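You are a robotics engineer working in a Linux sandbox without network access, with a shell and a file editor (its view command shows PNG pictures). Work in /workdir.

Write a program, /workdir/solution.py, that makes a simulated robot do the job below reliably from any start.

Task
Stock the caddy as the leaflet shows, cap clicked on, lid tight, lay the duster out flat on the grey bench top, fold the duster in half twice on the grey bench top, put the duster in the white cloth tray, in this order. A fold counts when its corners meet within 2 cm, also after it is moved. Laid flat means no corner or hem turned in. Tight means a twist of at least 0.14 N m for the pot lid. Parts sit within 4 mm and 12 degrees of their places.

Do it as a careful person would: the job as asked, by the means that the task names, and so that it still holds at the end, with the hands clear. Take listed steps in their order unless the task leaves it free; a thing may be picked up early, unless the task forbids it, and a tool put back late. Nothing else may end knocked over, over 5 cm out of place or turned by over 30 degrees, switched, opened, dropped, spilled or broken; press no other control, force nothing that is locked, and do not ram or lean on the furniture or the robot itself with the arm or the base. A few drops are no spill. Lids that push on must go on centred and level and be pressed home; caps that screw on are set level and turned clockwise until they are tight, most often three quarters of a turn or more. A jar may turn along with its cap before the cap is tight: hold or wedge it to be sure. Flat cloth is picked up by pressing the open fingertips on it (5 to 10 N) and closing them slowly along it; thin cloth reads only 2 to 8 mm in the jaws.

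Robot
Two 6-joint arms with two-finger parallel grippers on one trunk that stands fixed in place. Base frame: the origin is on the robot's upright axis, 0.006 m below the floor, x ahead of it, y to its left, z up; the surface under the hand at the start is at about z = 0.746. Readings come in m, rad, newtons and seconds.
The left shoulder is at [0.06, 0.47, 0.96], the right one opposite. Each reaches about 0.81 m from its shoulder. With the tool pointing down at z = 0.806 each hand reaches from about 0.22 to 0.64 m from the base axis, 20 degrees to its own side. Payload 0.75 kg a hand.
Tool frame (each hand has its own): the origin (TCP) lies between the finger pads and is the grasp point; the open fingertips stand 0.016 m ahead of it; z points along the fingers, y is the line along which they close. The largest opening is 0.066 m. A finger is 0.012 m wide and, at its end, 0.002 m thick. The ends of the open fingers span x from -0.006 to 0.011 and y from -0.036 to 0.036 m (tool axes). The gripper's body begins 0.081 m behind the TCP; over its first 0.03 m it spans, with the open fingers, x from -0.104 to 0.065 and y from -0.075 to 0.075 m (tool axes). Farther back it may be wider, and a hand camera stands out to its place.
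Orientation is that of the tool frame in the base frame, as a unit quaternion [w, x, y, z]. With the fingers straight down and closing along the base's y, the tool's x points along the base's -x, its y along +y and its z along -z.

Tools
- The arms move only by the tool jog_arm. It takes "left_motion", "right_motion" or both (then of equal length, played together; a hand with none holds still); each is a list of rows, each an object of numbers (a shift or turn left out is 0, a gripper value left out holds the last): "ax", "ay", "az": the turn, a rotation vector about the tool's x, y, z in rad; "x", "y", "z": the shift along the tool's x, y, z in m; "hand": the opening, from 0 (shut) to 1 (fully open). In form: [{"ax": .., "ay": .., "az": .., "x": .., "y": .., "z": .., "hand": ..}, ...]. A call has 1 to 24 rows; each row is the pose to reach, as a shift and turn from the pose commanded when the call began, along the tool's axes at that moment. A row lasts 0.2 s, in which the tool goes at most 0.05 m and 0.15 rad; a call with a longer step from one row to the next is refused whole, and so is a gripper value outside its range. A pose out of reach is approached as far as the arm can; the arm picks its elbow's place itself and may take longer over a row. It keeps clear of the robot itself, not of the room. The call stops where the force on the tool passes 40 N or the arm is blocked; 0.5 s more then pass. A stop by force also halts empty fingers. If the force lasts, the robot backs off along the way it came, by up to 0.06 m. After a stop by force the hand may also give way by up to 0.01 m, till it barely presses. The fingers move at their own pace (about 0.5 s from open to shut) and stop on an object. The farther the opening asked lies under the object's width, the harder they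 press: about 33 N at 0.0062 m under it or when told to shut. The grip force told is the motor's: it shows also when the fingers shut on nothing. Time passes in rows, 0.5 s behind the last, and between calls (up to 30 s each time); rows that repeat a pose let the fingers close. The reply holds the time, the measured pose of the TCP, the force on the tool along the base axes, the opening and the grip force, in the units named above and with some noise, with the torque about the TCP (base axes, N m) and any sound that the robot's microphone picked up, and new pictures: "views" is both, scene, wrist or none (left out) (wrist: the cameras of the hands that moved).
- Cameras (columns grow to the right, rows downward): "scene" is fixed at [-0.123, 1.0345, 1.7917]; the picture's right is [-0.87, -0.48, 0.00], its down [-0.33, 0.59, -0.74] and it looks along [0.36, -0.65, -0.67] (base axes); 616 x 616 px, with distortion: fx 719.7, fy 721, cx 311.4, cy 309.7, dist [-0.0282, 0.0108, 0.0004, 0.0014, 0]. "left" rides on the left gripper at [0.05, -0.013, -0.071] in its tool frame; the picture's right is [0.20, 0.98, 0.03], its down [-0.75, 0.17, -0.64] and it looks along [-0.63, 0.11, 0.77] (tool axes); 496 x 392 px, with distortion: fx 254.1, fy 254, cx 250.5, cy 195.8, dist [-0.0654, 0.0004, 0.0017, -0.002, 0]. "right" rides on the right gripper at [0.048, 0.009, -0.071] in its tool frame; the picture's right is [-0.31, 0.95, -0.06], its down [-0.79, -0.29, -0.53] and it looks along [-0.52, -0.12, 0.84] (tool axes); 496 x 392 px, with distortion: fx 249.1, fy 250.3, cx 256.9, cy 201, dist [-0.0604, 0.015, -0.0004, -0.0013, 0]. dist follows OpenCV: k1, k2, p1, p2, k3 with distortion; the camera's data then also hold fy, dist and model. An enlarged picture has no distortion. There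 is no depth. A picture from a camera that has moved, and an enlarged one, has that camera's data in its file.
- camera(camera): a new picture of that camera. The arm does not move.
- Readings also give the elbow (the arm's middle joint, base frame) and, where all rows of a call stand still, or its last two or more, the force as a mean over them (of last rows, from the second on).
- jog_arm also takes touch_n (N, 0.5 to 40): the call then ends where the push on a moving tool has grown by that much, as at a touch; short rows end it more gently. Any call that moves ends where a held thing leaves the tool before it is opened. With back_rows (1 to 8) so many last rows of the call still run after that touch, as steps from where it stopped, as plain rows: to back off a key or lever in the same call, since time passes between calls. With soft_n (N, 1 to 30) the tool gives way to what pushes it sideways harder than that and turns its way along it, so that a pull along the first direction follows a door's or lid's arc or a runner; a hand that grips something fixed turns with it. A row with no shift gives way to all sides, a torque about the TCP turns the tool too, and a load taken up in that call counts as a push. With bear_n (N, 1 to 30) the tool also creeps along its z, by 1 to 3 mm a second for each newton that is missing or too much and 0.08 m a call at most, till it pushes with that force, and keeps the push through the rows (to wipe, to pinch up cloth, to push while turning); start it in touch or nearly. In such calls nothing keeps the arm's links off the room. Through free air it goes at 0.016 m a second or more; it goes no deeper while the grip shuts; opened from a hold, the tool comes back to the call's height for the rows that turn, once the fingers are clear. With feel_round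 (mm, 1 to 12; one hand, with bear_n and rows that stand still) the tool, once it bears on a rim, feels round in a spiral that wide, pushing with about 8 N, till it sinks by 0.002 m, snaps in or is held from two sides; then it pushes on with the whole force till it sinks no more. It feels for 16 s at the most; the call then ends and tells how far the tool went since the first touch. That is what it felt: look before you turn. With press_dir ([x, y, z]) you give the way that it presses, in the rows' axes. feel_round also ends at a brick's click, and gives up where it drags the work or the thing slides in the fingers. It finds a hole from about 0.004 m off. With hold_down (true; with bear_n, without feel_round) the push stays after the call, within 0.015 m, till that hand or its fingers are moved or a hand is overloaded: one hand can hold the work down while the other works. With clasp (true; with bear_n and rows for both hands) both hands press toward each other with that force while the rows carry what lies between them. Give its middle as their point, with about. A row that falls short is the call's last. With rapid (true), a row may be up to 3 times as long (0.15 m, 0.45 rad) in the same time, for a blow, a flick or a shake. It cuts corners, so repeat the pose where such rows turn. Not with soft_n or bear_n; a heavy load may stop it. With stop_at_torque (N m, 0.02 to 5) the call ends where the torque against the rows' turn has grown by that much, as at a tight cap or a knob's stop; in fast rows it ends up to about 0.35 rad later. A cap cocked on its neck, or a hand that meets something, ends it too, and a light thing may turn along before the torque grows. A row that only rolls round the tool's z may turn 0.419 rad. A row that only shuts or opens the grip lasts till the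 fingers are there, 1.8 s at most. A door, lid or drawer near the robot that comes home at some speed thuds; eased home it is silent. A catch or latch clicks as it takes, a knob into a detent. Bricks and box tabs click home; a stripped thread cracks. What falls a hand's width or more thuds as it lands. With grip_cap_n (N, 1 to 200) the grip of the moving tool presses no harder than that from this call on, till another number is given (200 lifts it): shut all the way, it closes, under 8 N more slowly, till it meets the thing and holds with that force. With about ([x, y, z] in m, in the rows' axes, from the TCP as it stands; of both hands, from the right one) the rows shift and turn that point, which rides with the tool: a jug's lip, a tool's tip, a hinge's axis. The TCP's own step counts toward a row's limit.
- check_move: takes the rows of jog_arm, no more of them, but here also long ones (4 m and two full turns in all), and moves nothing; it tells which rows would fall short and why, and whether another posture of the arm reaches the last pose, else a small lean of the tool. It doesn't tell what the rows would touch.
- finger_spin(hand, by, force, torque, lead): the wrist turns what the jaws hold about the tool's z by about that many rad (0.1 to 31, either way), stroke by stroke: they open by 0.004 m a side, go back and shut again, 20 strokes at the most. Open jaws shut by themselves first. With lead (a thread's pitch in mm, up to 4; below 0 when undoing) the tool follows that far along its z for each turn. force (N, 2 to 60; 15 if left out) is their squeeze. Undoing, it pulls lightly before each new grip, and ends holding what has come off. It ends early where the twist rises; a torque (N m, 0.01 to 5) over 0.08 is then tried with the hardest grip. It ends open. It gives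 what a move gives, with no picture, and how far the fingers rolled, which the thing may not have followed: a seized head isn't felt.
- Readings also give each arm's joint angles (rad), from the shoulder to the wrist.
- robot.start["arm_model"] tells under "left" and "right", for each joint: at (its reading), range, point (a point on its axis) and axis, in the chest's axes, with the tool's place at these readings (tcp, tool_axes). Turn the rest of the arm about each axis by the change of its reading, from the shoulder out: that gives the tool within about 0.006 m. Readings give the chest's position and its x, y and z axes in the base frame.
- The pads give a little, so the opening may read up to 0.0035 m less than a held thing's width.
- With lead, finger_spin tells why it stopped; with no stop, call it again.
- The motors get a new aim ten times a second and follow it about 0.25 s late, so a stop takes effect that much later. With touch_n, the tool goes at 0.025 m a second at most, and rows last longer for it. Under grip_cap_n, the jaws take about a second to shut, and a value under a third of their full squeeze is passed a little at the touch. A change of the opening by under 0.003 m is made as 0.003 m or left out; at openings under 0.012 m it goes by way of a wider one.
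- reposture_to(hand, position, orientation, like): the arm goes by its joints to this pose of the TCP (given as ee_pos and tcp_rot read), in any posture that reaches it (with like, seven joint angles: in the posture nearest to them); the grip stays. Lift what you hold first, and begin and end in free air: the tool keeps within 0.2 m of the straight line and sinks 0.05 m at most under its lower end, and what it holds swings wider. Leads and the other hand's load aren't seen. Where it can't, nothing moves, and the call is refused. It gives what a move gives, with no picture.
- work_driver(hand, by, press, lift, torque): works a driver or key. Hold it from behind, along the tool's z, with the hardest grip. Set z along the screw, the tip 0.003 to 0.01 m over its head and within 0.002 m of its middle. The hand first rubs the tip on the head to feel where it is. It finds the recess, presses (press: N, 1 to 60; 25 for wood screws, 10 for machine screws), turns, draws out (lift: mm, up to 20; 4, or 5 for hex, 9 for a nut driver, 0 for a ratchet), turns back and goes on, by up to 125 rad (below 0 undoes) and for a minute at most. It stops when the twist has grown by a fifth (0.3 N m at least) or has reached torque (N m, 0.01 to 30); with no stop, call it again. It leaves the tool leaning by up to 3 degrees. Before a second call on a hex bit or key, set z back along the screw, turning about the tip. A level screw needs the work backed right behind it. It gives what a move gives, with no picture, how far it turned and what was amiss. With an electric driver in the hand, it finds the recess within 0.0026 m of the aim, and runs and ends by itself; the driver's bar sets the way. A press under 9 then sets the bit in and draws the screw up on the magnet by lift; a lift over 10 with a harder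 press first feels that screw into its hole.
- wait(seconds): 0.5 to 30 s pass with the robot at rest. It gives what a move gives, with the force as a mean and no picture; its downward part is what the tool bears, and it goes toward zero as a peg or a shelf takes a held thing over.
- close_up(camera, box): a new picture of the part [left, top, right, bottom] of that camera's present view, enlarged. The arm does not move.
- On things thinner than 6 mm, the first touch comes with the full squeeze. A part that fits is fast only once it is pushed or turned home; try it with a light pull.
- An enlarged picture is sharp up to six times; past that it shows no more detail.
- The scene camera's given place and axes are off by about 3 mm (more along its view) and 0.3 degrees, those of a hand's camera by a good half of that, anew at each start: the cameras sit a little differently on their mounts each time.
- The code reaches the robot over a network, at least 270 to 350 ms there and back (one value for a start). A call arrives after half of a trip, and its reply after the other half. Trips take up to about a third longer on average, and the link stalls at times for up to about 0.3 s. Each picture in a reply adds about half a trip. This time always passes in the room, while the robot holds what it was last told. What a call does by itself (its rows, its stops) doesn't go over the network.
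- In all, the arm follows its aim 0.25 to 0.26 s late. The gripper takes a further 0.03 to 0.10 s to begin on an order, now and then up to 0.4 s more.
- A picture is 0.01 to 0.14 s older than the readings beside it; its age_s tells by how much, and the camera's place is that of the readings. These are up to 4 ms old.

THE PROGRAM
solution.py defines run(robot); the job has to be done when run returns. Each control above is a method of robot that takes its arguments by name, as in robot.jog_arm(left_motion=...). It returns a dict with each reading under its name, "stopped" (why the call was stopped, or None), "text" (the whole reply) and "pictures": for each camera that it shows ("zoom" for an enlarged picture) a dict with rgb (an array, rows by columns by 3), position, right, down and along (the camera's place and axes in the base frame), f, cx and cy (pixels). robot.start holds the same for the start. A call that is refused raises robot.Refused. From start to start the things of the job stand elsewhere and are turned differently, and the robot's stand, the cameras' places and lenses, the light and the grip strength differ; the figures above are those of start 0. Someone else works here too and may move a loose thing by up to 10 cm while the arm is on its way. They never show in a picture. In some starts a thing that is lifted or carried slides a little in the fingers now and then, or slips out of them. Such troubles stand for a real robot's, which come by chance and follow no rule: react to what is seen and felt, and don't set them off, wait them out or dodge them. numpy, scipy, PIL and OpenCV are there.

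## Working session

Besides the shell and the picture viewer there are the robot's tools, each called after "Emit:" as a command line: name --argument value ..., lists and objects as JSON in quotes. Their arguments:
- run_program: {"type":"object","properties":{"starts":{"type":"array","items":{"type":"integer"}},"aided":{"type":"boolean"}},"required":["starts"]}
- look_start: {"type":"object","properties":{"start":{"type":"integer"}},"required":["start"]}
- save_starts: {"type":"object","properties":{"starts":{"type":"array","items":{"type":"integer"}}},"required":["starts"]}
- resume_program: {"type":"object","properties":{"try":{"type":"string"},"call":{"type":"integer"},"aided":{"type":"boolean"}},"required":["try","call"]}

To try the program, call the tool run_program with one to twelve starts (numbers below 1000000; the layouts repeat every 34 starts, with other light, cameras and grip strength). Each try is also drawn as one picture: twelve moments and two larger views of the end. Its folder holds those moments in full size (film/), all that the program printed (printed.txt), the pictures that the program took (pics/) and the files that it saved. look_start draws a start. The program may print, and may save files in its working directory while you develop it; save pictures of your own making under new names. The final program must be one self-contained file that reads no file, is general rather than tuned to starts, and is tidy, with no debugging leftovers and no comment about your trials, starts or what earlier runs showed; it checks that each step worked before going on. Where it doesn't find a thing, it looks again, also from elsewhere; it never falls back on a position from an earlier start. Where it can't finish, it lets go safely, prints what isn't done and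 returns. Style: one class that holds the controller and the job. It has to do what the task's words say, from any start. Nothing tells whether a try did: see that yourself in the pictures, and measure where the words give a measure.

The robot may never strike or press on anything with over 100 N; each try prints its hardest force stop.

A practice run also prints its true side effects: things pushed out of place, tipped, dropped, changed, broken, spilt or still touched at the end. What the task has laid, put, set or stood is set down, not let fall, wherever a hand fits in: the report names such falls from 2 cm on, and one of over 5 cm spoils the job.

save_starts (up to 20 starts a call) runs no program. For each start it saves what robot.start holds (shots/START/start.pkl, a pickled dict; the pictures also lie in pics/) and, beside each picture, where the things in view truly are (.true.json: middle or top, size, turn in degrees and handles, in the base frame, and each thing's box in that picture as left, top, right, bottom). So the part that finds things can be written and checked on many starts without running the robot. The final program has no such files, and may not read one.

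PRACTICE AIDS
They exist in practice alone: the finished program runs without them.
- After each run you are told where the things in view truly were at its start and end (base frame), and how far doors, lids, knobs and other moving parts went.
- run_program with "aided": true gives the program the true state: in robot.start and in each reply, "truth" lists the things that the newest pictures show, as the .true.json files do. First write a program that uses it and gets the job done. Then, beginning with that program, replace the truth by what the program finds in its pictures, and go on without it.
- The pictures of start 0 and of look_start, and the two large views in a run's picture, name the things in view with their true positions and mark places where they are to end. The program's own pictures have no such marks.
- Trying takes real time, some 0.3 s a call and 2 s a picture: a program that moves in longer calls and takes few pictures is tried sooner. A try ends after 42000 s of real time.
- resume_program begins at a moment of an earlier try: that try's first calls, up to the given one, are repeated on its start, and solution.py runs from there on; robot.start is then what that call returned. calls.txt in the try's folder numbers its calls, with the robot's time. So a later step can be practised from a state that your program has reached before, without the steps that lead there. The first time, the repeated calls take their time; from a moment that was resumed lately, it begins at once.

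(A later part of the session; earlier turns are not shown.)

```bash
cd /workdir && cat src/60_stock.py
```

```text
    # ------------------------------------------------------------ planning holds

    def ease(self, hand, tool, width, skip, load=None, rises=(0.02, 0.045, 0.075)):
        """How good a pose is that is reached from above: the more, the better; None if it won't do."""
        q = self.posture(hand, tool)
        if joint_room(q) < -0.07 or carry(tool, hand_points(width))[:, 2].min() < self.level - 0.003:
            return None
        way = [q] + [self.posture(hand, shifted(tool, rise * UP)) for rise in rises]
        room = min(map(joint_room, way))
        gap = min(self.clearance(hand, p, width, (*skip, "bench", "duster"), load) for p in way)
        if gap < 0.0005 or room < -0.07 or np.abs(way[-1] - q).max() > 0.8:
            return None
        return min(gap, 0.015) * 50 + min(room, 0.2) + 15 * min(room, 0.0) - 0.08 * (abs(q[3]) + abs(q[5]))

    def best_hold(self, hand, load):
        """The best way to take a thing with a given grip: (ease, tool pose, opening) or None."""
        name, grip = load
        count = BARS[name][0] * 2 if name in BARS else 32
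        outward = bearing(self.place[name][:3, :3].T @ (self.place[name][:3, 3] - SHOULDER[hand])) * (name not in BARS)
        tools = [self.place[name] @ pose(about_z(outward + roll), 0) @ inverse(grip)
                 for roll in np.arange(count) * 2 * np.pi / count]
        for play, pushed in ((0.016, ()), (0.01, ()), (0.007, tuple(BARS))):
            width = 2 * RADIUS[name] + play
            options = [(ease - abs(tool[2, 1]) + 40 * play, tool, width) for tool in tools if abs(tool[2, 1]) < 0.3
                       for ease in [self.ease(hand, tool, width, (name, "rest", *pushed))] if ease is not None]
            if options:
                return max(options, key=lambda option: option[0])
        return None

    def best_placing(self, hand, load, goal, skip=()):
        """The best tool pose that gives a held thing a pose, turned about the upright at will."""
        name, grip = load
        options = []
        for yaw in np.arange(32) * np.pi / 16:
            tool = hinge(about_z(yaw), carry(goal, HEIGHT[name] / 2 * UP)) @ goal @ inverse(grip)
            ease = self.ease(hand, tool, 2 * RADIUS[name] + 0.008, skip, load)
            if ease is not None:
                options.append((ease + 0.2 * (name == "stone" and abs(np.sin(2 * yaw)) < 0.1), tool))
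        return max(options, key=lambda option: option[0], default=None)

    def best_carry(self, hand, name, goal, skip, grips):
        """The grip that best suits both a thing's place and its goal, or None."""
        options = []
        for rank, grip in enumerate(grips):
            hold = self.best_hold(hand, (name, grip))
            placing = hold and (goal is None and (0.0,) or self.best_placing(hand, (name, grip), goal, skip))
            if placing:
                options.append((hold[0] + placing[0] - 0.12 * rank, grip))
        return max(options, key=lambda option: option[0])[1] if options else None

    def seat(self, name, height=None):
        """A part's pose in the caddy, or at another height over it."""
        hole, home = SEATS[name][:2]
        return self.place["caddy"] @ pose(np.eye(3), [*HOLES[hole][:2], home if height is None else height])

    def free_spots(self, name, near, mover):
        """Places with room for a thing, in reach of this hand and of the stocking hand, the best first."""
        spots = self.work_area(0.02)
        room = np.min([distance_to(other, frame, spots + 0.008 * UP)
                       for other, frame in self.place.items() if other != name], 0)
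        reach = np.array([length(flat(spots - SHOULDER[hand])) for hand in (mover, self.stocker)])
        cost = 0.5 * length(flat(spots - near)) - 4 * np.minimum(room, 0.08) + np.abs(reach - 0.5).sum(0)
        good = (room > 0.04) & (reach.min(0) > 0.35) & (reach.max(0) < 0.68) & (self.bench_margin(spots) > 0.05)
        return spots[good][np.argsort(cost[good])]

    # ------------------------------------------------------------ picking and placing

    def load_pose(self, hand):
        return self.tool(hand) @ self.held[hand][1]

    def holds(self, hand, name):
        return -0.007 < self.width(hand) - 2 * RADIUS[name] < 0.005

    def sight(self, hand, name):
        """Correct a thing's place by a close look from the hand; gives how far it was off."""
        guess, middle = self.place[name], HEIGHT[name] / 2 * UP
        if name in BARS:
            view = self.look(hand, self.extent(name, margin=0.012))
            score, frame = polish([view], outline_of(name), guess, [0.015, 0.04, 0.05, 0.003, 0.001, 0.003], middle)
            self.note('sight', name, score, self.miss(name, frame)); self.draw(view, outline_of(name), frame, name)  #D
        else:
            score, frame = self.confirm(name, hand, guess, 0.012)
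        if score < 0.25:
            self.lost[name] = self.place.pop(name)[:3, 3]
            raise RuntimeError(f"the {name} is not where it was")
        self.place[name] = frame
        return length(carry(frame, middle) - carry(guess, middle))

    def close_on(self, hand, name, frame):
        """Shut the jaws on a thing that has this pose, which they centre between them."""
        self.set_jaws(hand, 0.0)
        self.note('closed', hand, name, self.width(hand))  #D
        if not self.holds(hand, name):
            raise RuntimeError(f"the jaws missed the {name}")
        grip = inverse(self.tool(hand)) @ frame
        pinched = carry(grip, carry(inverse(grip), PADS) * UP)
        self.held[hand] = (name, shifted(hinge(swing(grip[:3, 2], grip[:3, 2] * [1, 0, 1]), pinched) @ grip,
                                         -pinched * EY))

    def pick(self, hand, name, grip):
        tool = self.best_hold(hand, (name, grip))[1]
        rise = self.extent(name)[:, 2].max() - carry(tool, TIPS)[2] + 0.025
        self.travel(hand, self.posture(hand, shifted(tool, (rise + 0.01) * UP)), OPENING)
        self.sight(hand, name)
        hold = self.best_hold(hand, (name, grip))
        if not hold:
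            raise RuntimeError(f"the {name} can't be taken this way")
        _, tool, width = hold
        if np.abs(self.posture(hand, tool) - self.q[hand]).max() > 0.8:
            self.travel(hand, self.posture(hand, shifted(tool, rise * UP)))
        self.slide(hand, shifted(tool, (rise - 0.012) * UP), width=width)
        if name not in BARS and self.sight(hand, name) > 0.004:
            raise RuntimeError(f"the {name} has moved")
        self.approach(hand, tool, (0.007,))
        self.slide(hand, tool, touching=True)
        self.note('pick', name, (self.tool(hand) - tool)[:3, 3] * 1000, 'lean', np.arccos(-tool[2, 2]), 'play', width - 2 * RADIUS[name], 'room', joint_room(self.q[hand]))  #D
        self.lost[name] = self.extent(name).mean(0)
        del self.place[name]
        self.close_on(hand, name, tool @ grip)
        self.slide(hand, shifted(tool, 0.045 * UP))

    def set_down(self, hand, goal):
        """Set the load down on the bench and draw the hand back."""
        name = self.held[hand][0]
        placing = self.best_placing(hand, self.held[hand], goal)
        if not placing:
            raise RuntimeError(f"the {name} can't be set down there")
        tool = placing[1]
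        self.travel(hand, self.posture(hand, shifted(tool, 0.045 * UP)))
        self.approach(hand, tool, (0.008,))
        self.slide(hand, shifted(tool, -0.003 * UP), 0.005, touching=True)
        self.place[name] = self.load_pose(hand)
        if name not in BARS:
            self.place[name] = pose(np.eye(3), flat(self.place[name][:3, 3]) + self.level * UP)
        self.let_go(hand)

    def let_go(self, hand):
        name = self.held[hand][0]
        rise = self.extent(name, self.load_pose(hand))[:, 2].max() - carry(self.tool(hand), TIPS)[2] + 0.035
        self.set_jaws(hand, 2 * RADIUS[name] + 0.009)
        self.held[hand] = None
        self.slide(hand, shifted(self.tool(hand), rise * UP))

    def meeting(self, giver, grip):
        """Tool poses of giver and taker at which a bar passes into the taker's grip."""
        taker, (name, given) = OTHER[giver], self.held[giver]
        random, options = np.random.default_rng(0), []
        for _ in range(700):
            spot = np.array([random.uniform(0.34, 0.44), random.uniform(-0.1, 0.1), self.level + random.uniform(0.07, 0.22)])
            rotation = (about_z(SENSE[giver] * np.pi / 2 + random.uniform(-0.7, 0.7)) @ about_y(random.uniform(0.6, 1.1))
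                        @ about_z(random.uniform(-0.6, 0.6)))
            frame = pose(rotation, spot - 0.06 * rotation[:, 2])
            sides = BARS[name][0]
            tools = {giver: min((frame @ pose(about_z(flip), 0) @ inverse(given) for flip in (0, np.pi)), key=lambda tool: tool[2, 2]),
                     taker: frame @ pose(about_z(random.integers(sides) * 2 * np.pi / sides), 0) @ inverse(grip)}
            postures = {hand: self.posture(hand, tools[hand]) for hand in HANDS}
            room = min(*map(joint_room, postures.values()), joint_room(self.posture(taker, shifted(tools[taker], 0.06 * frame[:3, 2]))))
            if room > 0.1:
                first, second = (carry(tool, hand_points(0.03)[hand_points(0.03)[:, 2] < -0.03]) for tool in tools.values())
                gap = min(length(first[:, None] - second).min(), *(self.clearance(hand, postures[hand]) for hand in HANDS))
                options.append((min(room, 0.4) + 30 * min(gap, 0.04) - 2 * spot[2]
                                - 0.05 * sum(abs(q[3]) + abs(q[5]) for q in postures.values()), tools))
        if not options:
            raise RuntimeError("the hands can't meet")
        return max(options, key=lambda option: option[0])[1]

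    def hand_over(self, giver):
        """Pass a bar that one hand holds across to the other, which takes it by its upper end."""
        taker, name = OTHER[giver], self.held[giver][0]
        grips = [grip_of(GRIP_AT[name], lean) for lean in LEANS]
        placings = [self.best_placing(taker, (name, grip), self.seat(name), ("caddy",)) for grip in grips]
        grip = grips[np.argmax([placing[0] - 0.1 * rank if placing else -9 for rank, placing in enumerate(placings)])]
        tools = self.meeting(giver, grip)
        relation = inverse(tools[giver] @ self.held[giver][1]) @ tools[taker]
        self.travel(giver, self.posture(giver, tools[giver]))
        frame = self.load_pose(giver)
        start = shifted(frame @ relation, 0.06 * frame[:3, 2])
        self.follow({taker: self.route(taker, self.posture(taker, shifted(start, 0.04 * flat(frame[:3, 2]))))
                     + self.straight_path(taker, shifted(start, 0.04 * flat(frame[:3, 2])), start)}, {taker: 0.04})
        views = [self.look(hand, self.extent(name, frame, 0.01)) for hand in HANDS]
        score, seen = self.fit_bar(views, name, frame, [0.02, 0.05, 0.05, 0.002, 0.002, 0.003])
        self.note('meet', score, (inverse(frame) @ seen)[:3, 3] * 1000, np.degrees(turn_vector((inverse(frame) @ seen)[:3, :3])), self.miss(name, seen))  #D
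        for view in views: self.draw(view, outline_of(name), seen, 'meet_' + name)  #D
        tool = (seen if score > 0.2 else frame) @ relation
        self.approach(taker, tool, (0.045, 0.012, 0.0), -frame[:3, 2])
        self.close_on(taker, name, tool @ grip)
        self.held[giver] = None
        self.set_jaws(giver, 0.034)
        self.slide(giver, self.tool(giver) @ pose(np.eye(3), -0.05 * UP))
        spine = self.arm_spine(taker, self.q[taker])[:, :3]
        self.follow({giver: self.route(giver, self.resting_posture(giver, self.caddy_corners(), spine))})

    @staticmethod
    def fit_bar(views, name, guess, spread):
        """The pose of a held bar; the six-sided rod may be held by its flats or by its edges."""
        rolls = (0.0, np.pi / 6) if name == "rod" else (0.0,)
        return max((polish(views, outline_of(name), guess @ pose(about_z(roll), 0), spread, GRIP_AT[name] * UP)
                    for roll in rolls), key=lambda entry: entry[0])

    def fetch(self, name):
        """Take a part into a hand, or else move it to where the stocking hand can take it."""
        hand, skip = self.stocker, ("caddy", SEATS[name][0])
        if name in BARS:
            grips = [grip_of(LOW_GRIP_AT[name], lean, 0.001) for lean in (1.57, 1.35, 1.8, -1.57)]
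            grip = self.best_carry(OTHER[hand], name, None, skip, grips)
            if grip is not None:
                return self.pick(OTHER[hand], name, grip)
        else:
            grips = [grip_of(GRIP_AT[name], lean) for lean in LEANS]
            grip = self.best_carry(hand, name, self.seat(name), skip, grips[:-1])
            if grip is not None:
                return self.pick(hand, name, grip)
            grips += [grip_of(min(GRIP_AT[name] + 0.007, HEIGHT[name] - 0.002), lean, ahead)
                      for ahead in (0.003, 0.007, 0.011) for lean in (0.85, 0.92, 1.0)]
            for mover in (hand, OTHER[hand]):
                grips_here = [grip for grip in grips if self.best_hold(mover, (name, grip))]
                for spot in self.free_spots(name, self.place[name][:3, 3], mover)[:60:6]:
                    grip = self.best_carry(mover, name, pose(np.eye(3), spot), (), grips_here)
                    if grip is not None:
                        self.pick(mover, name, grip)
                        return self.set_down(mover, pose(np.eye(3), spot))
        raise RuntimeError(f"the {name} is out of reach")

    # ------------------------------------------------------------ stocking

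    def track_caddy(self, view):
        """Correct the caddy's place by a hand's close view."""
        for reaches in ((0.005, 0.003, 0.002, 0.001), (0.014, 0.01, 0.007, 0.004, 0.002, 0.001)):
            frame, shares, _ = fit_pose([view], caddy_outline, self.place["caddy"],
                                        np.array([0, 0, 5, 1, 1, 0]) * reaches[0], reaches)
            self.note('track', shares, self.caddy_fits(view, frame, shares[0]), (frame - self.place["caddy"])[:3, 3] * 1000, self.miss("caddy", frame))  #D
            if self.caddy_fits(view, frame, shares[0]):
                return self.move_caddy(frame)
        self.draw(view, caddy_outline, frame, 'track')  #D
        self.lost["caddy"] = self.place["caddy"][:3, 3]
        raise RuntimeError("the caddy is not where it was")

    def check_load(self, hand):
        """Measure how a part sits in the hand, and where the caddy under it stands."""
        name = self.held[hand][0]
        points = np.vstack([self.extent(name, self.load_pose(hand), 0.008),
                            carry(self.seat(name, CADDY_SIZE[2]), box_corners((0.06, 0.06, 0)))])
        views = [self.look(hand, points), self.look("scene", points)]
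        guess, pivot = self.load_pose(hand), GRIP_AT[name] * UP
        self.track_caddy(views[0])
        spread = np.array([0.015, 0.05, 0.05 * (name in BARS), 0.002, 0.001, 0.003])
        score, frame = self.fit_bar(views, name, guess, spread)
        self.note('load', name, 'polish', score, (frame - guess)[:3, 3] * 1000)  #D
        frame, found, _ = fit_pose(views, outline_of(name), frame, spread / 2, (0.0012, 0.0007), pivot)
        self.note('   fit', found, (frame - guess)[:3, 3] * 1000, np.degrees(turn_vector((inverse(guess) @ frame)[:3, :3])), self.miss(name, frame))  #D
        for view in views: self.draw(view, [outline_of(name), caddy_outline], [frame, self.place["caddy"]], 'held_' + name)  #D
        self.held[hand] = (name, inverse(self.tool(hand)) @ frame)

    def upright(self, hand, name):
        """The tool pose near the present one that has the load upright at its seat."""
        frame = self.load_pose(hand)
        return pose(swing(frame[:3, 2], UP) @ frame[:3, :3], self.seat(name)[:3, 3]) @ inverse(self.held[hand][1])

    def foot_height(self, hand):
        return self.load_pose(hand)[2, 3] - self.level

    def enter(self, hand, name, aside):
        """Lower a part past the rim, stirring it if it stands on that; gives whether it went in."""
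        _, home, rim, _ = SEATS[name]
        tool = shifted(self.upright(hand, name), aside + (rim - home) * UP)
        self.approach(hand, tool, (0.007, 0.0035))
        self.note('over', (self.load_pose(hand) - self.seat(name, rim))[:3, 3] * 1000)  #D
        self.slide(hand, shifted(tool, -0.004 * UP), 0.003, touching=True)
        for radius in (0.0025, 0.0035, 0.0045, 0.006, 0.0):
            self.note('down', (self.load_pose(hand) - self.seat(name, rim))[:3, 3] * 1000, self.force(hand))  #D
            if self.foot_height(hand) < rim - 0.002:
                return True
            if radius:
                self.stir(hand, radius)
        return False

    def fit_in(self, hand):
        """Bring the held part home in the caddy."""
        name = self.held[hand][0]
        hole, home, rim, clear = SEATS[name]
        placing = self.best_placing(hand, self.held[hand], self.seat(name), ("caddy", hole))
        if not placing:
            raise RuntimeError(f"the {name} can't be placed with this grip")
        self.travel(hand, self.posture(hand, shifted(placing[1], (clear - home + 0.03) * UP)))
        for attempt in range(7):
            self.slide(hand, shifted(self.upright(hand, name), (rim - home + 0.012 + 0.006 * (name == "cap")) * UP), 0.012)
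            self.check_load(hand)
            if self.enter(hand, name, 0.002 * (attempt > 1) * heading(attempt * 2.4)):
                break
        else:
            raise RuntimeError(f"the {name} doesn't go in")
        for _ in range(5):
            before = self.foot_height(hand)
            self.slide(hand, shifted(self.upright(hand, name), max(before - home - 0.01, -0.002) * UP), 0.005, touching=True)
            self.note('sink', (self.load_pose(hand) - self.seat(name))[:3, 3] * 1000, self.force(hand))  #D
            if self.foot_height(hand) < home + 0.002:
                break
            if self.foot_height(hand) > before - 0.002:
                self.stir(hand, 0.003)
        if name == "cap":
            for force in (10, 18, 24, 28):
                heard = self.push(hand, force)
                if "snap" in heard or "click" in heard:
                    break
            else:
                self.note('NO SNAP', (self.load_pose(hand) - self.seat(name))[:3, 3] * 1000)  #D
                raise RuntimeError("the cap doesn't click on")
        elif self.foot_height(hand) > home + 0.004:
            raise RuntimeError(f"the {name} is stuck")
        self.place[name] = self.load_pose(hand)
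        self.seated.append(name)
        self.let_go(hand)

    def check_seat(self, hand, name):
        """Look whether a part that the hand has let go of sits in its place."""
        view = self.look(hand, self.extent(name, margin=0.02))
        guess = self.seat(name) @ pose(about_z(bearing((inverse(self.seat(name)) @ self.place[name])[:, 0])), 0)
        score, frame = polish([view], outline_of(name), guess, [0.03, 0.03, 0.2 * (name in BARS), 0.001, 0.001, 0.002], 0 * UP)
        self.note('seat', name, score, (frame - guess)[:3, 3] * 1000, np.degrees(np.arccos(frame[2, 2])), self.miss(name, guess))  #D
        self.draw(view, outline_of(name), frame, 'seat_' + name)  #D
        self.place[name] = self.seat(name)

    def lid_stroke(self, hand):
        """Tool poses that turn the lid clockwise, as far and as upright as there is room for."""
        frame, options = self.seat("lid"), []
        way = bearing(frame[:3, 3] - SHOULDER[hand])
        for lean in (0.0, 0.15, 0.3, 0.45, 0.6, 0.75, 0.9):
            runs, last = [[]], None
            for yaw in np.arange(2.6, -2.6, -0.1):
                tool = pose(about_z(way + yaw), frame[:3, 3]) @ inverse(grip_of(0.006, lean))
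                q = self.posture(hand, tool)
                if last is not None and np.abs(q - last).max() > 0.35:
                    runs.append([])
                if self.ease(hand, tool, 0.056, ("lid", "pot"), rises=(0.03,)) is None or q[1] > JOINT_HIGH[1] - 0.03:
                    runs.append([])
                else:
                    runs[-1].append(tool)
                last = q
            stroke = max(runs, key=len)
            options.append((min(len(stroke), 16) - 10 * lean, stroke))
        stroke = max(options, key=lambda option: option[0])[1]
        return stroke[max(0, len(stroke) // 2 - 10):][:20]

    def wedged(self, hand, tools, tilts):
        """Postures that tilt the pot, held by its lid, in its hole."""
        pivot = self.seat("pot", 0.018)[:3, 3]
        return [self.posture(hand, shifted(hinge(turn(unit(flat(tool[:3, 0])) * tilt), pivot) @ tool, 0.0176 * abs(tilt) * UP))
                for tool, tilt in zip(tools, np.broadcast_to(tilts, len(tools)))]

    def twist(self, hand, stroke, force, tilt=0.0):
        """Turn the lid by one stroke; gives the twist that is felt at its end.

        The pot is kept from turning along by pressing it down, or more firmly by
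        tilting it so that it wedges in its hole.
        """
        def aims(tools, parts):
            path = self.wedged(hand, tools, tilt * np.array(parts))
            return {hand: self.lead(hand, path) + [self.strain(hand, q, force * part) for q, part in zip(path, parts)]}

        self.approach(hand, stroke[0], (0.005, 0.0))
        self.set_jaws(hand, 0.0)
        if not self.holds(hand, "lid"):
            raise RuntimeError("the jaws missed the lid")
        self.play(aims(stroke[:1] * 4, (0.25, 0.5, 0.75, 1.0)))
        stopped = self.play(aims(stroke, [1.0] * len(stroke)), stop_at_torque=0.24)["stopped"] or ""
        felt = 0.24 if "torque" in stopped else self.now[hand + "_moment"][2]
        self.note('twist', force, tilt, felt, self.force(hand), self.now[hand + '_moment'], self.width(hand), self.now[hand + '_grasp_force'])  #D
        end = np.argmax([tool[:3, 1] @ self.tool(hand)[:3, 1] for tool in stroke])
        self.play(aims([stroke[end]] * 3, (0.6, 0.2, 0.0)))
        self.set_jaws(hand, 0.058)
        self.follow({hand: [self.posture(hand, shifted(tool, 0.012 * UP)) for tool in stroke[end::-1]]})
        view = self.look(hand, self.extent("pot", margin=0.035))
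        self.note('REL', [(self.true(n)['yaw'], self.true(n)['tilt'], self.true(n)['centre'][2]) for n in ('lid', 'pot', 'caddy') if self.true(n)])  #D
        self.track_caddy(view)
        return felt

    def tighten_lid(self):
        hand, turned, tilt, firm = self.stocker, 0.0, -0.19, 0
        stroke = inverse(pose(np.eye(3), self.seat("lid")[:3, 3])) @ self.lid_stroke(hand)
        self.note('stroke', len(stroke), np.arccos(-stroke[0][2, 2]))  #D

        def here(tools):
            return [shifted(tool, self.seat("lid")[:3, 3]) for tool in tools]

        self.travel(hand, self.posture(hand, shifted(here(stroke)[0], 0.035 * UP)), 0.058)
        self.track_caddy(self.look(hand, self.extent("pot", margin=0.035)))
        while turned < 9.0:
            self.twist(hand, here(stroke), 12.0 if turned else 7.0)
            turned += 0.1 * (len(stroke) - 1)
        stroke = stroke[max(0, len(stroke) // 2 - 5):][:10]
        stroke = [between(a, b, part) for a, b in zip(stroke, stroke[1:]) for part in (0.0, 0.5)]
        for _ in range(14):
            if min(map(joint_room, self.wedged(hand, here(stroke), tilt))) < -0.05:
                tilt = -tilt
            felt = self.twist(hand, here(stroke), 2.0, tilt)
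            firm += int(felt > 0.21) + int(felt > 0.34)
            if felt <= 0.21:
                tilt = -np.sign(tilt) * min(abs(tilt) + 0.02, 0.32)
            if firm >= 2:
                return self.slide(hand, shifted(here(stroke)[0], 0.06 * UP))
        raise RuntimeError("the lid doesn't get tight")
```

```bash
cd /workdir && cat src/90_job.py dev/harness.py dev/ed.py dev/util.py tmp/y1.py build.py tmp/n.sh
```

```text
    # ------------------------------------------------------------ the job

    def recover(self):
        """After a mishap: note what the hands have lost, and raise them."""
        self.call("wait", seconds=1.0)
        for hand in HANDS:
            if self.held[hand] and not self.holds(hand, self.held[hand][0]):
                self.lost[self.held[hand][0]] = flat(self.load_pose(hand)[:3, 3]) + self.level * UP
                self.held[hand] = None
            if not self.held[hand]:
                self.set_jaws(hand, self.width(hand) + 0.012)
            tool = self.tool(hand)
            tips = carry(tool, TIPS)
            if tips[2] < self.level + 0.15:
                self.slide(hand, self.within_reach(hand, tool[:3, :3], flat(tips) + (self.level + 0.17) * UP))

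    def achieve(self, step, *arguments, tries=6):
        """Do a step, again if something goes wrong."""
        for attempt in range(tries):
            try:
                if attempt:
                    self.recover()
                return step(*arguments)
            except (RuntimeError, self.robot.Refused) as error:
                self.note('FAILED', step.__name__, arguments, error)  #D
                trouble = error
        raise RuntimeError(trouble)

    def prepare(self):
        """Find the things and calibrate the arms."""
        self.find_caddy()
        self.find_bench()
        self.survey(STANDING, self.bench[:3, 3], 1)
        for hand in (OTHER[self.stocker], self.stocker):
            self.travel(OTHER[hand], self.resting_posture(OTHER[hand], away_from=self.caddy_corners() + 0.2 * UP))
            if not self.calibrate(hand):
                raise RuntimeError(f"the {hand} hand's camera doesn't see the caddy")
        if self.refind_caddy() > 0.004:
            raise RuntimeError("the caddy was moved")
        missing = [name for name in STANDING if name not in self.place]
        if missing:
            self.survey(missing, self.place["caddy"][:3, 3] / 2 + self.bench[:3, 3] / 2 - 0.1 * EX, 8)

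    def locate(self, name):
        """Find a thing whose place is not known."""
        near = self.lost.get(name, self.bench[:3, 3])
        if name in BARS:
            if name not in self.lost and "rest" not in self.place:
                self.locate("rest")
            near = self.lost.pop(name, None)
            self.find_bars([bar for bar in BARS if bar not in self.place],
                           self.place["rest"][:3, 3] if near is None else near)
        else:
            self.survey([name], near)
        if name not in self.place:
            raise RuntimeError(f"the {name} was not found")

    def stock(self, name):
        hand = self.stocker
        if "caddy" in self.lost:
            self.refind_caddy()
            del self.lost["caddy"]
        for _ in range(6):
            if name in self.seated:
                return self.check_seat(hand, name)
            if self.held[hand]:
                self.fit_in(hand)
            elif self.held[OTHER[hand]]:
                self.hand_over(OTHER[hand])
            else:
                if name not in self.place:
                    self.locate(name)
                self.fetch(name)
        raise RuntimeError(f"the {name} is not in its place")
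import pickle, time, os, traceback
np.set_printoptions(suppress=True, linewidth=220, precision=2)
TRUE = dict(caddy='care caddy', can='spray can', pot='grease pot', oil='oil bottle', brush='wire brush', rod='brass rod', stone='polishing stone', cap='can cap', lid='pot lid', duster='duster', tray='white cloth tray', rest='tool rest', bench='grey bench top', leaflet='leaflet')
class Dev(Job):
    def __init__(self, robot, state=None):
        self.log = []; self.n = 0; self.truth = {t['name']: t for t in robot.start.get('truth', [])}; self.t0 = time.time()
        if state is None: Job.__init__(self, robot)
        else:
            self.__dict__.update(pickle.load(open(state, 'rb'))); self.robot = robot; self.now.update(robot.start); self.__dict__.setdefault('going', {h: np.zeros(6) for h in HANDS}); self.__dict__.setdefault('lost', {}); self.stocker = 'left'
    def call(self, control, **k):
        t = time.time(); aim = {h: self.aim[h].copy() for h in HANDS}
        r = Job.call(self, control, **k); self.n += 1
        self.truth.update({t['name']: t for t in r.get('truth', [])})
        e = dict(n=self.n, control=control, args=k, reply={a: b for a, b in r.items() if a != 'pictures'}, real=time.time() - t, aim=aim, tool={h: self.tool(h) for h in HANDS}, q=dict(self.q))
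        if 'camera' in k: e['frame'] = self.camera_frame(k['camera']); e['grey'] = self.grey[k['camera']]
        self.log.append(e)
        extra = [l for l in r['text'].split('\n') if not l.startswith(('time', 'left_', 'right_', 'chest', 'left joints', 'right joints', 'stops so far', 'stopped in')) and 'of its own' not in l and l.strip() not in ('', 'taken')]
        if extra or r['stopped']: self.note('   >>', control, r['stopped'], '|', ' / '.join(extra))
        return r
    def note(self, *a):
        with open('notes.txt', 'a') as f: print(f"[{self.n} {self.now.get('time')}]", *[round(float(x), 4) if isinstance(x, (float, np.floating)) else x for x in a], file=f)
    def mark(self, name):
        d = {k: v for k, v in self.__dict__.items() if k not in ('robot', 'log', 't0')}; d['now'] = {k: v for k, v in self.now.items() if k != 'pictures'}
        pickle.dump(d, open(f'state_{self.n}_{name}.pkl', 'wb')); self.note('MARK', name, 'real', round(time.time() - self.t0), 'cpu', round(time.process_time()))
    def true(self, name):
        t = self.truth.get(TRUE[name]) or self.truth.get('cloth tray' if name == 'tray' else '')
        return t
    def adopt_truth(self, names=('can','pot','oil','cap','lid','tray','rest','leaflet')):
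        c = self.true('caddy'); self.off = self.place['caddy'][:3, 3] - (np.array(c['centre']) - [0, 0, .015])
        for n in names:
            t = self.truth.get('cloth tray') if n == 'tray' else self.true(n)
            if t is None: continue
            p = np.array(t['centre']) + self.off; p[2] = self.level; R = about_z(np.radians(t.get('yaw', 0)))
            if n == 'leaflet': p = p - R @ [0, .085, 0]
            self.place[n] = pose(R, p)
    def to_true(self):
        c = self.caddy0; return pose(about_z(np.radians(c[0]['yaw'])), np.array(c[0]['centre']) - [0, 0, .015]) @ inverse(c[1])
    def miss(self, name, frame):
        if not hasattr(self, 'caddy0'): self.caddy0 = (self.true('caddy'), self.place['caddy'])
        t = self.truth.get('cloth tray') if name == 'tray' else self.true(name)
        if not t or not self.caddy0[0]: return ''
        c = np.array(t['centre']); mine = carry(self.to_true(), self.extent(name, frame).mean(0))
        return 'vs truth', ((mine - c) * 1000).round(1).tolist(), t.get('yaw'), t.get('tilt')
    def draw(self, view, outline, frame, tag):
        im = (view['image'] * 150).clip(0, 255).astype(np.uint8)[..., ::-1].copy()
        for o, f in zip(*((outline, frame) if isinstance(outline, list) else ([outline], [frame]))):
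            for e in o(carry(inverse(f), view['eye'])):
                for p in project(view, carry(f, e[0])): cv2.circle(im, tuple(int(v) for v in np.clip(p, -9, 9999) + .5), 1, (255, 0, 255), -1)
        cv2.imwrite(f'fit_{self.n:03d}_{len(os.listdir(".")):03d}_{tag}.jpg', im)
    def done(self): pickle.dump(self.log, open('log.pkl', 'wb'))
def run(robot):
    job = Dev(robot, globals().get('STATE'))
    try: experiment(job)
    except Exception: job.note(traceback.format_exc()); print(traceback.format_exc()[-600:])
    finally: job.done()
def sub(f,a,b,n=1):
    f='/workdir/src/'+f if '/' not in f else f
    s=open(f).read();assert a in s,(f,a);open(f,'w').write(s.replace(a,b,n))
def put(f,name,text):
    """replace the function or method `name` by text"""
    import re
    f='/workdir/src/'+f if '/' not in f else f
    s=open(f).read();m=re.search(r'^( *)(@staticmethod\n *)?def '+name+r'\(',s,re.M);assert m,(f,name)
    e=re.compile(r'\n+(?= {0,%d}\S)'%len(m[1])).search(s,m.end())
    open(f,'w').write(s[:m.start()]+text.strip('\n')+(s[e.start():] if e else '\n'))
import sys,glob,json,pickle;sys.path[:0]=['/workdir/dev','/workdir/tmp']
from lib import *
from mont import mont
def views(run):
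    """call number -> (view loader, log entry)"""
    run=sorted(glob.glob(f'/workdir/runs/{run}*'),key=len)[0];log=pickle.load(open(run+'/log.pkl','rb'))
    fs=sorted(glob.glob(run+'/pics/*.png'),key=lambda f:int(f.split('/')[-1].split('_')[0]));ls=[l for l in log if l['control'] in('camera','close_up')]
    fs=fs[len(fs)-len(ls):]
    return {l['n']:(f,l) for f,l in zip(fs,ls)}
def load(e):
    f,l=e;p=json.load(open(f[:-3]+'json'));p['rgb']=cv2.imread(f)[...,::-1];return make_view(p,l['frame'],l['grey'])
def state(run,name=''):
    run=sorted(glob.glob(f'/workdir/runs/{run}*'),key=len)[0];f=sorted(glob.glob(f'{run}/state_*{name}.pkl'),key=lambda f:int(f.split('state_')[1].split('_')[0]))[-1]
    j=Dev.__new__(Dev);j.__dict__.update(pickle.load(open(f,'rb')));j.note=print;return j
def bgr(im): return (im*150).clip(0,255).astype(np.uint8)[...,::-1].copy()
def topdown(v,c,half=.25,cell=.001): return bgr(sample(v['image'],project(v,level_grid(np.array(c),half,cell)[::-1,::-1].transpose(1,0,2))))
def experiment(j):
    j.achieve(j.prepare,tries=3);j.mark('cal')
    for n in SEATS:
        j.achieve(j.stock,n,tries=4);j.mark(n)
        if n=='lid': j.achieve(j.tighten_lid,tries=2);j.mark('tight')
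    j.park(j.caddy_corners());j.look('scene',j.caddy_corners(margin=.05)+.04*UP);j.mark('stocked')
"""Join the source parts into solution.py; with an experiment file, add the development harness."""
import sys,glob,re
parts=''.join(open(f).read() for f in sorted(glob.glob('/workdir/src/[0-9]*.py')))
if len(sys.argv)>1:
    text=parts+'\n'+open('/workdir/dev/harness.py').read()
    open('/workdir/dev/lib.py','w').write(text)
    if sys.argv[1]!='-': open('/workdir/solution.py','w').write(text+'\n'+open(sys.argv[1]).read())
else:
    open('/workdir/solution.py','w').write(''.join(l for l in parts.splitlines(True) if not l.rstrip().endswith('#D')))
#!/bin/bash
# usage: n.sh RUNGLOB 'regex' [width]
for d in /workdir/runs/$1; do echo "== $(basename $d)"; grep -E "$2" $d/notes.txt | sed -e "s/('vs truth', /(/" -e 's/  */ /g' | cut -c1-${3:-170}; done
```

```bash
cd /workdir && tmp/n.sh '024*' 'bar |sight|FAILED|closed right|meet|RESYNC|>>' 150 | head -120; cat tmp/c0.py
```

```text
== 024_start12
[135 225.3] >> jog_arm None | heard: snap
[219 392.3] bar brush 0.6242 ([4.8, -1.3, -2.5], -56.0, 90)
[219 392.3] bar rod 0.6373 ([4.5, -0.1, -1.5], 121.0, 90)
[219 392.3] bar stone 0.642 ([4.8, -0.9, -1.5], 32.0, 99)
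[221 402.4] sight brush 0.699 ([4.7, 0.6, -2.6], -56.0, 90)
[225 408.8] closed right brush 0.013
[231 421.9] meet 0.5535 [-0.67 0.15 -0.68] [ 0.16 -0.9 0.03] ([2.0, -0.4, 0.1], 58.0, 54)
[253 459.3] sight rod 0.6372 ([4.5, 0.2, -1.9], 121.0, 90)
[257 465.9] closed right rod 0.0128
[263 479.6] meet 0.5533 [-1.25 0.45 0.2 ] [ 0.46 0.49 31.95] ([2.0, -0.4, -1.0], 63.0, 64)
[290 539.2] FAILED stock ('rod',) the rod is stuck
[323 605.2] FAILED stock ('rod',) the rod is stuck
[347 655.2] FAILED stock ('rod',) the rod is stuck
[368 691.7] sight stone 0.4911 ([4.4, -2.3, 5.6], -9.0, 90)
[370 695.2] >> jog_arm None | right hand out of reach, approached as far as the arm can: row 2 (row 2: the arm would meet the robot's body; short by 0
[371 696.2] >> jog_arm None | right hand out of reach, approached as far as the arm can: row 1 (row 1: the arm would meet the robot's body; short by 0
[372 697.5] closed right stone 0.0
[372 697.5] FAILED stock ('stone',) the jaws missed the stone
[381 713.3] bar stone 0.6684 ([5.0, -2.2, -2.6], -9.0, 90)
[383 719.1] sight stone 0.6807 ([5.2, -2.2, -2.7], -9.0, 90)
[387 725.4] >> jog_arm stopped in row 1 (right hand): the force on the tool passed its limit at 50 N (the readings are from after the stop); the comma
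[387 725.4] closed right stone 0.0109
[388 727.1] >> jog_arm None | stops so far: 1, the hardest at 50 N
[389 731.3] >> jog_arm None | stops so far: 1, the hardest at 50 N
[390 734.9] >> jog_arm None | stops so far: 1, the hardest at 50 N
[391 738.3] >> jog_arm None | stops so far: 1, the hardest at 50 N
[393 738.3] meet 0.4339 [-8.18 0.23 3.79] [0.86 5.06 2.12] ([81.2, 307.2, 91.6], -8.0, 90)
[394 740.9] >> jog_arm None | stops so far: 1, the hardest at 50 N
[395 742.7] >> jog_arm None | stops so far: 1, the hardest at 50 N
[396 744.1] >> jog_arm None | stops so far: 1, the hardest at 50 N
[397 745.4] >> jog_arm None | stops so far: 1, the hardest at 50 N
[397 745.4] FAILED stock ('stone',) the jaws missed the stone
[398 747.2] >> wait None | stops so far: 1, the hardest at 50 N
[399 748.5] >> jog_arm None | stops so far: 1, the hardest at 50 N
[400 750.4] >> jog_arm None | stops so far: 1, the hardest at 50 N
[400 750.4] RESYNC left [ 0.61 45.1 10.77 -7.53 -1.43 0.48]
[401 752.6] >> jog_arm None | stops so far: 1, the hardest at 50 N
[402 758.0] >> jog_arm None | stops so far: 1, the hardest at 50 N
[403 759.6] >> jog_arm None | stops so far: 1, the hardest at 50 N
[404 764.3] >> jog_arm None | stops so far: 1, the hardest at 50 N
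[406 764.3] meet 0.4129 [-1.21 1.84 4.52] [ 2.36 -1.71 3.16] ([81.9, 308.8, 94.8], -8.0, 90)
[407 766.9] >> jog_arm None | stops so far: 1, the hardest at 50 N
[408 768.7] >> jog_arm None | stops so far: 1, the hardest at 50 N
[409 770.1] >> jog_arm None | stops so far: 1, the hardest at 50 N
[410 771.4] >> jog_arm None | stops so far: 1, the hardest at 50 N
[410 771.4] FAILED stock ('stone',) the jaws missed the stone
[411 773.2] >> wait None | stops so far: 1, the hardest at 50 N
[412 774.4] >> jog_arm None | stops so far: 1, the hardest at 50 N
[413 776.2] >> jog_arm None | stops so far: 1, the hardest at 50 N
[414 778.3] >> jog_arm None | stops so far: 1, the hardest at 50 N
[415 783.7] >> jog_arm None | stops so far: 1, the hardest at 50 N
[416 785.3] >> jog_arm None | stops so far: 1, the hardest at 50 N
[417 790.0] >> jog_arm None | stops so far: 1, the hardest at 50 N
[419 790.0] meet 0.4113 [-2.2 1.49 3.84] [ 2.34 -0.95 4.19] ([81.5, 309.0, 94.5], -8.0, 90)
[420 792.5] >> jog_arm None | stops so far: 1, the hardest at 50 N
[421 794.4] >> jog_arm None | stops so far: 1, the hardest at 50 N
[422 795.8] >> jog_arm None | stops so far: 1, the hardest at 50 N
[423 797.2] >> jog_arm None | stops so far: 1, the hardest at 50 N
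[423 797.2] FAILED stock ('stone',) the jaws missed the stone
== 024_start15
[137 250.5] >> jog_arm None | heard: snap
[162 290.7] RESYNC left [ -1.69 -0.09 47.7 -5.45 -20.09 7.88]
[211 390.1] >> jog_arm stopped in row 15 (left hand): the torque grew by the amount asked; the commanded pose is now the measured one | stopped in row
[247 461.6] bar brush 0.5208 ([4.3, -3.1, -3.0], 135.0, 90)
[247 461.6] bar rod 0.6109 ([5.3, -3.3, -4.5], 136.0, 90)
[247 461.6] bar stone 0.6909 ([5.0, -2.3, -1.0], 161.0, 90)
[249 474.1] sight brush 0.6803 ([4.6, -3.3, -1.2], 135.0, 90)
[253 480.7] closed right brush 0.013
[258 493.3] meet 0.55 [ 2.67 -0.87 -0.16] [-0.42 -3.9 -1.51] ([1.1, -1.7, 0.6], 43.0, 55)
[281 534.9] sight rod 0.7031 ([3.7, -2.6, -2.3], 139.0, 90)
[285 541.5] closed right rod 0.013
[287 546.1] >> jog_arm stopped in row 5 (right hand): the held thing left the tool; the commanded pose is now the measured one | heard: thud / stopped
[287 546.1] FAILED stock ('rod',) stopped in row 5 (right hand): the held thing left the tool; the commanded pose is now the measured one
[295 558.8] bar rod 0.622 ([3.9, -1.4, -1.4], 124.0, 86)
[297 564.1] sight rod 0.616 ([4.0, -1.0, -0.6], 124.0, 86)
[301 575.3] closed right rod 0.0189
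[301 575.3] FAILED stock ('rod',) the jaws missed the rod
[309 590.4] bar rod 0.6052 ([5.1, -1.6, -1.5], 122.0, 86)
[311 595.3] sight rod 0.663 ([4.6, -1.0, -0.7], 122.0, 86)
[315 602.6] closed right rod 0.0097
[316 604.5] >> jog_arm stopped in row 3 (right hand): the held thing left the tool; the commanded pose is now the measured one | stopped in row 3 (rig
[316 604.5] FAILED stock ('rod',) stopped in row 3 (right hand): the held thing left the tool; the commanded pose is now the measured one
[324 618.6] bar rod 0.5729 ([4.4, -1.7, -0.8], 121.0, 86)
[326 624.0] sight rod 0.627 ([4.1, -1.4, -0.2], 121.0, 86)
[330 630.6] closed right rod 0.0103
[331 632.5] >> jog_arm stopped in row 3 (right hand): the held thing left the tool; the commanded pose is now the measured one | stopped in row 3 (rig
[331 632.5] FAILED stock ('rod',) stopped in row 3 (right hand): the held thing left the tool; the commanded pose is now the measured one
== 024_start2
[161 277.0] >> jog_arm None | heard: snap
[236 440.1] >> jog_arm stopped in row 10 (left hand): the torque grew by the amount asked; the commanded pose is now the measured one | stopped in row
[254 474.5] bar brush 0.3274 ([4.2, -2.4, 1.0], -113.0, 96)
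[254 474.5] bar rod 0.5819 ([5.4, -2.7, -3.9], -119.0, 90)
[254 474.5] bar stone 0.6742 ([5.0, -3.4, -0.7], 64.0, 98)
[254 474.5] FAILED stock ('brush',) the brush was not found
[262 496.6] bar brush 0.3318 ([3.8, -2.2, 0.9], -113.0, 96)
[264 505.1] sight brush 0.4085 ([4.2, -1.7, 0.4], -113.0, 96)
[268 511.7] closed right brush 0.0134
[274 526.0] meet 0.5611 [1.05 0.04 0.15] [ 0.05 -0.48 3.74] ([0.9, -0.8, -0.2], -66.0, 37)
[283 547.7] RESYNC left [ 0.18 16.98 -25.78 -9.09 21.79 8.2 ]
[306 586.3] sight rod 0.6116 ([4.2, -2.3, -3.2], 80.0, 90)
[310 593.0] closed right rod 0.0125
[317 611.0] meet 0.4478 [-5.78 -0.93 0.7 ] [-0.07 3.57 29.87] ([0.5, 0.1, -0.4], 34.0, 114)
[348 671.4] sight stone 0.6671 ([5.1, -2.9, -2.4], 64.0, 97)
[348 671.4] FAILED stock ('stone',) the stone can't be taken this way
[354 684.2] sight stone 0.7558 ([4.5, -2.8, -1.6], 64.0, 97)
[354 684.2] FAILED stock ('stone',) the stone can't be taken this way
[358 692.3] FAILED stock ('stone',) the stone is out of reach
[361 696.3] FAILED stock ('stone',) the stone is out of reach
== 024_start21
[136 221.3] >> jog_arm None | heard: snap
[228 413.3] bar brush 0.4211 ([1.2, -0.4, -2.0], 83.0, 90)
[228 413.3] bar rod 0.7575 ([-0.3, -1.0, -1.9], 93.0, 90)
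[228 413.3] bar stone 0.7213 ([-0.1, -1.2, -1.0], 56.0, 90)
[230 426.9] sight brush 0.5244 ([0.6, -2.0, -1.5], 83.0, 90)
[234 433.4] closed right brush 0.0127
[240 448.5] meet 0.5641 [-2.3 -0.07 0.3 ] [-0.07 2.36 -0.12] ([0.5, -0.4, 1.2], 84.0, 65)
[262 489.6] sight rod 0.7346 ([-0.0, -1.0, -1.5], 94.0, 90)
[266 496.0] closed right rod 0.0127
[268 504.6] >> jog_arm stopped in row 24 (right hand): the held thing left the tool; the commanded pose is now the measured one | heard: thud / stoppe
def setup(j):
    c=(j.tool('left')[:3,3]+j.tool('right')[:3,3])/2; c=np.array([c[0]+.15,c[1],j.level])
    for cam in j.wide: j.balance(cam,c)
    j.find_caddy(); j.adopt_truth()
    for h in ('right','left'):
        j.calibrate(h); j.adopt_truth()
        if h=='right': j.travel(h,j.resting_posture(h,away_from=j.caddy_corners()))
    j.mark('cal')
def tips(j,h): return carry(j.tool(h),TIPS)
def both(j,goals,step=.025,widths=None,**o):
    """goals: hand -> (R, tips)"""
    n=max(max(length(p-tips(j,h))/step,length(turn_vector(j.tool(h)[:3,:3].T@R))/.12) for h,(R,p) in goals.items())
    P={h:[between(pose(j.tool(h)[:3,:3],tips(j,h)),pose(R,p),s) for s in j.eased(n)] for h,(R,p) in goals.items()}
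    return j.follow({h:[j.posture(h,j.within_reach(h,T[:3,:3],T[:3,3])) for T in P[h]] for h in P},widths,**o)
def snap(j,tag,c=None,r=.25,hh=.05):
    c=np.array(j.true('duster')['centre']) if c is None else c;c[2]=j.level
    j.look('scene',c+box_corners((2*r*.8,2*r*.8,hh)));d=j.true('duster')
    j.note(tag,((np.array(d['own_corners'])+j.off-[0,0,j.level])*1000).round().astype(int).tolist(),d.get('lies_open'),round(d['top_z']+j.off[2]-j.level,3),[j.width(h) for h in HANDS],round(time.time()-j.t0),{k:v for k,v in d.items() if k not in('name','centre','corners','own_corners','top_z','lies_open','box')})
    return np.array(d['own_corners'])+j.off
def pinch(j,G,w=.04,f=5):
    G={h:(j.within_reach(h,R,p,True)[:3,:3],p) for h,(R,p) in G.items()}
    j.follow({h:j.route(h,j.posture(h,j.within_reach(h,R,p+.09*UP))) for h,(R,p) in G.items()},{h:w for h in G})
    both(j,{h:(R,p+.004*UP) for h,(R,p) in G.items()})
    j.play({h:[j.aim[h]]*14 for h in G},{h:np.r_[[w]*5,np.linspace(w,0,9)] for h in G},bear_n=f)
    j.play({h:[j.aim[h]] for h in G},{h:0 for h in G})
    for h in G: j.note('pinched',h,j.width(h),j.force(h),(tips(j,h)-G[h][1])*1000,'lean',np.degrees(np.arccos(-G[h][0][2,2])))
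def park(j): j.follow({h:j.route(h,j.resting_posture(h,level_grid(np.array([.45,-.05,j.level]),.2,.05).reshape(-1,3))) for h in HANDS})
def L(j,p,z=0): return np.array([p[0],p[1],j.level+z])
def hold(j,x,z,d,step=.025,yaw=.7,y=-.05,**o): both(j,{h:(pointing_down(yaw*SENSE[h]),L(j,[x,y-SENSE[h]*d/2],z)) for h in HANDS},step,**o)
def span(j): return length(tips(j,'left')-tips(j,'right'))
def stretch(j,x,z,d0,yaw=.7):
    for d in np.arange(d0,.4,.012):
        hold(j,x,z,d,yaw=yaw);j.note('stretch',d,span(j),j.force('left'),j.force('right'))
        if span(j)<d-.007:break
    return span(j)
def press(j,G,W,depth=.005):
    G={h:(j.within_reach(h,R,p-.01*UP,True)[:3,:3],p) for h,(R,p) in G.items()}
    j.follow({h:j.route(h,j.posture(h,j.within_reach(h,R,p+.06*UP))) for h,(R,p) in G.items()},W)
    both(j,{h:(R,p+.014*UP) for h,(R,p) in G.items()})
    j.play({h:j.lead(h,[j.posture(h,pose(R,p+z*UP-R@TIPS)) for z in (.008,.002,-depth)]) for h,(R,p) in G.items()})
    for h in G: j.note('pressed',h,j.force(h),(tips(j,h)-G[h][1])*1000,'lean',np.degrees(np.arccos(-G[h][0][2,2])))
    return G
def jaws(j,W,rate=.006):
    n=int(max(abs(w-j.width(h)) for h,w in W.items())/rate)+1
    j.play({h:[j.aim[h]]*n for h in W},{h:np.linspace(j.width(h),w,n+1)[1:] for h,w in W.items()});j.note('jaws',[j.width(h) for h in W],round(time.time()-j.t0))
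def resync(j):
    j.call('wait',seconds=.5)
    for h in HANDS: j.lose_aim(h)
def jaw_rot(h,p,d):
    a=bearing(d)+np.pi/2;r=bearing(p-SHOULDER[h]);return pointing_down(r+wrap(2*(a-r))/2)
def sweep(j,G,out,w0,w1,z,n=8):
    W=np.linspace(w0,w1,n+1)[1:]
    j.play({h:j.lead(h,[j.posture(h,pose(R,p+out[h]*w/2+z*UP-R@TIPS)) for w in W]) for h,(R,p) in G.items()},{h:W for h in G})
def nip(j,P,out,w=.035,depth=.004):
    G=press(j,{h:(jaw_rot(h,p,out[h]),p+out[h]*w/2) for h,p in P.items()},{h:w for h in P},depth);G={h:(G[h][0],P[h]) for h in P}
    W=np.linspace(w,0,9)[1:]
    j.play({h:[backward(h,shifted(forward(h,j.aim[h]),out[h]*(v-w)/2)) for v in W] for h in P},{h:W for h in P})
    j.play({h:[j.aim[h]] for h in P},{h:0 for h in P})
    for h in P: j.note('nip',h,j.width(h),(tips(j,h)-P[h])*1000);j.look(h,tips(j,h)+box_corners((.08,.08,.02)))
    return G
def arc(j,G,E,height,n=16):
    S=j.eased(n);A=S*np.pi;P={}
    for h,(R,p) in G.items():
        P[h]=[]
        for a in A:
            T=between(pose(R,p),pose(*E[h]),(1-np.cos(a))/4+a/np.pi/2);P[h].append(j.posture(h,j.within_reach(h,T[:3,:3],T[:3,3]+height*np.sin(a)*UP)))
    j.follow(P)
def letgo(j,E,out,w=.03):
    for h in E: j.look(h,tips(j,h)+box_corners((.08,.08,.02)));j.note('at',(tips(j,h)-E[h][1])*1000,j.width(h))
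    sweep(j,E,out,0,w,0,4);both(j,{h:(R,p+out[h]*.04+.008*UP) for h,(R,p) in E.items()},.01);both(j,{h:(R,p+out[h]*.04+.08*UP) for h,(R,p) in E.items()})
def grab(j,G,w=.045,f=5):
    todo=dict(G);done={}
    for k in range(3):
        g=press(j,todo,{h:w for h in todo},.002)
        j.play({h:[j.aim[h]]*9 for h in g},{h:np.r_[w,w,np.linspace(w,0,7)] for h in g},bear_n=f)
        j.play({h:[j.aim[h]] for h in g},{h:0 for h in g})
        for h in g:
            j.note('grab',h,j.width(h),j.force(h),(tips(j,h)-g[h][1])*1000);j.look(h,tips(j,h)+box_corners((.1,.1,.02)));done[h]=g[h]
            if j.width(h)>.0008: del todo[h]
        if not todo: break
        j.play({h:[j.aim[h]] for h in todo},{h:w for h in todo});w=min(.066,w+.01);f+=2
    return done
def drape(j,G,d,drop,extra=.03,tilt=0.):
    """lift, go against d by drop, come down along d"""
    both(j,{h:(R,p+(drop+.02)*UP) for h,(R,p) in G.items()},.02);snap(j,'hang',hh=.2)
    both(j,{h:(R,p+(drop+.0)*UP-d*(drop+extra)*.6) for h,(R,p) in G.items()},.02)
    E={h:(turn(np.cross(UP,d)*tilt)@R,p+.006*UP+d*(drop+extra)*.4) for h,(R,p) in G.items()}
    both(j,{h:(R,p-d*extra*.7+.01*UP) for h,(R,p) in E.items()},.015);both(j,E,.01)
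    for h in E: j.look(h,tips(j,h)+box_corners((.1,.1,.02)))
    sweep(j,E,{h:d for h in E},0,.02,0,3);both(j,{h:(R,p+d*.02+.07*UP) for h,(R,p) in E.items()},.015)
    return E
```

```bash
cd /workdir && cat > tmp/b1.py <<'E'
from dev.util import *
ims=[]
for run,ns in (('024_start2',(252,254)),('024_start12',(217,219)),('024_start15',(245,247,293,295)),('024_start21',(226,228)),('024_start29',())):
    V=views(run)
    for n in ns:
        if n in V: ims.append(cv2.resize(bgr(load(V[n])['image']),(496,392)))
        else: print(run,n,[k for k in V if abs(k-n)<6])
while len(ims)%3: ims.append(ims[0]*0)
cv2.imwrite('tmp/o.png',np.vstack([np.hstack(ims[i:i+3]) for i in range(0,len(ims),3)]))
E
PYTHONPATH=. python tmp/b1.py; grep -h "meet the robot" runs/024_start12/notes.txt | cut -c1-500
```

```text
[370 695.2]    >> jog_arm None | right hand out of reach, approached as far as the arm can: row 2 (row 2: the arm would meet the robot's body; short by 0.005 m and 0.0 rad)
[371 696.2]    >> jog_arm None | right hand out of reach, approached as far as the arm can: row 1 (row 1: the arm would meet the robot's body; short by 0.007 m and 0.0 rad)Traceback (most recent call last):
  File "/workdir/tmp/b1.py", line 1, in <module>
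    from dev.util import *
  File "/workdir/dev/util.py", line 2, in <module>
    from lib import *
  File "/workdir/dev/lib.py", line 9, in <module>
    import cv2
ModuleNotFoundError: No module named 'cv2'
```

View /workdir/tmp/o.png

```text
The path /workdir/tmp/o.png does not exist. Please provide a valid path.
```

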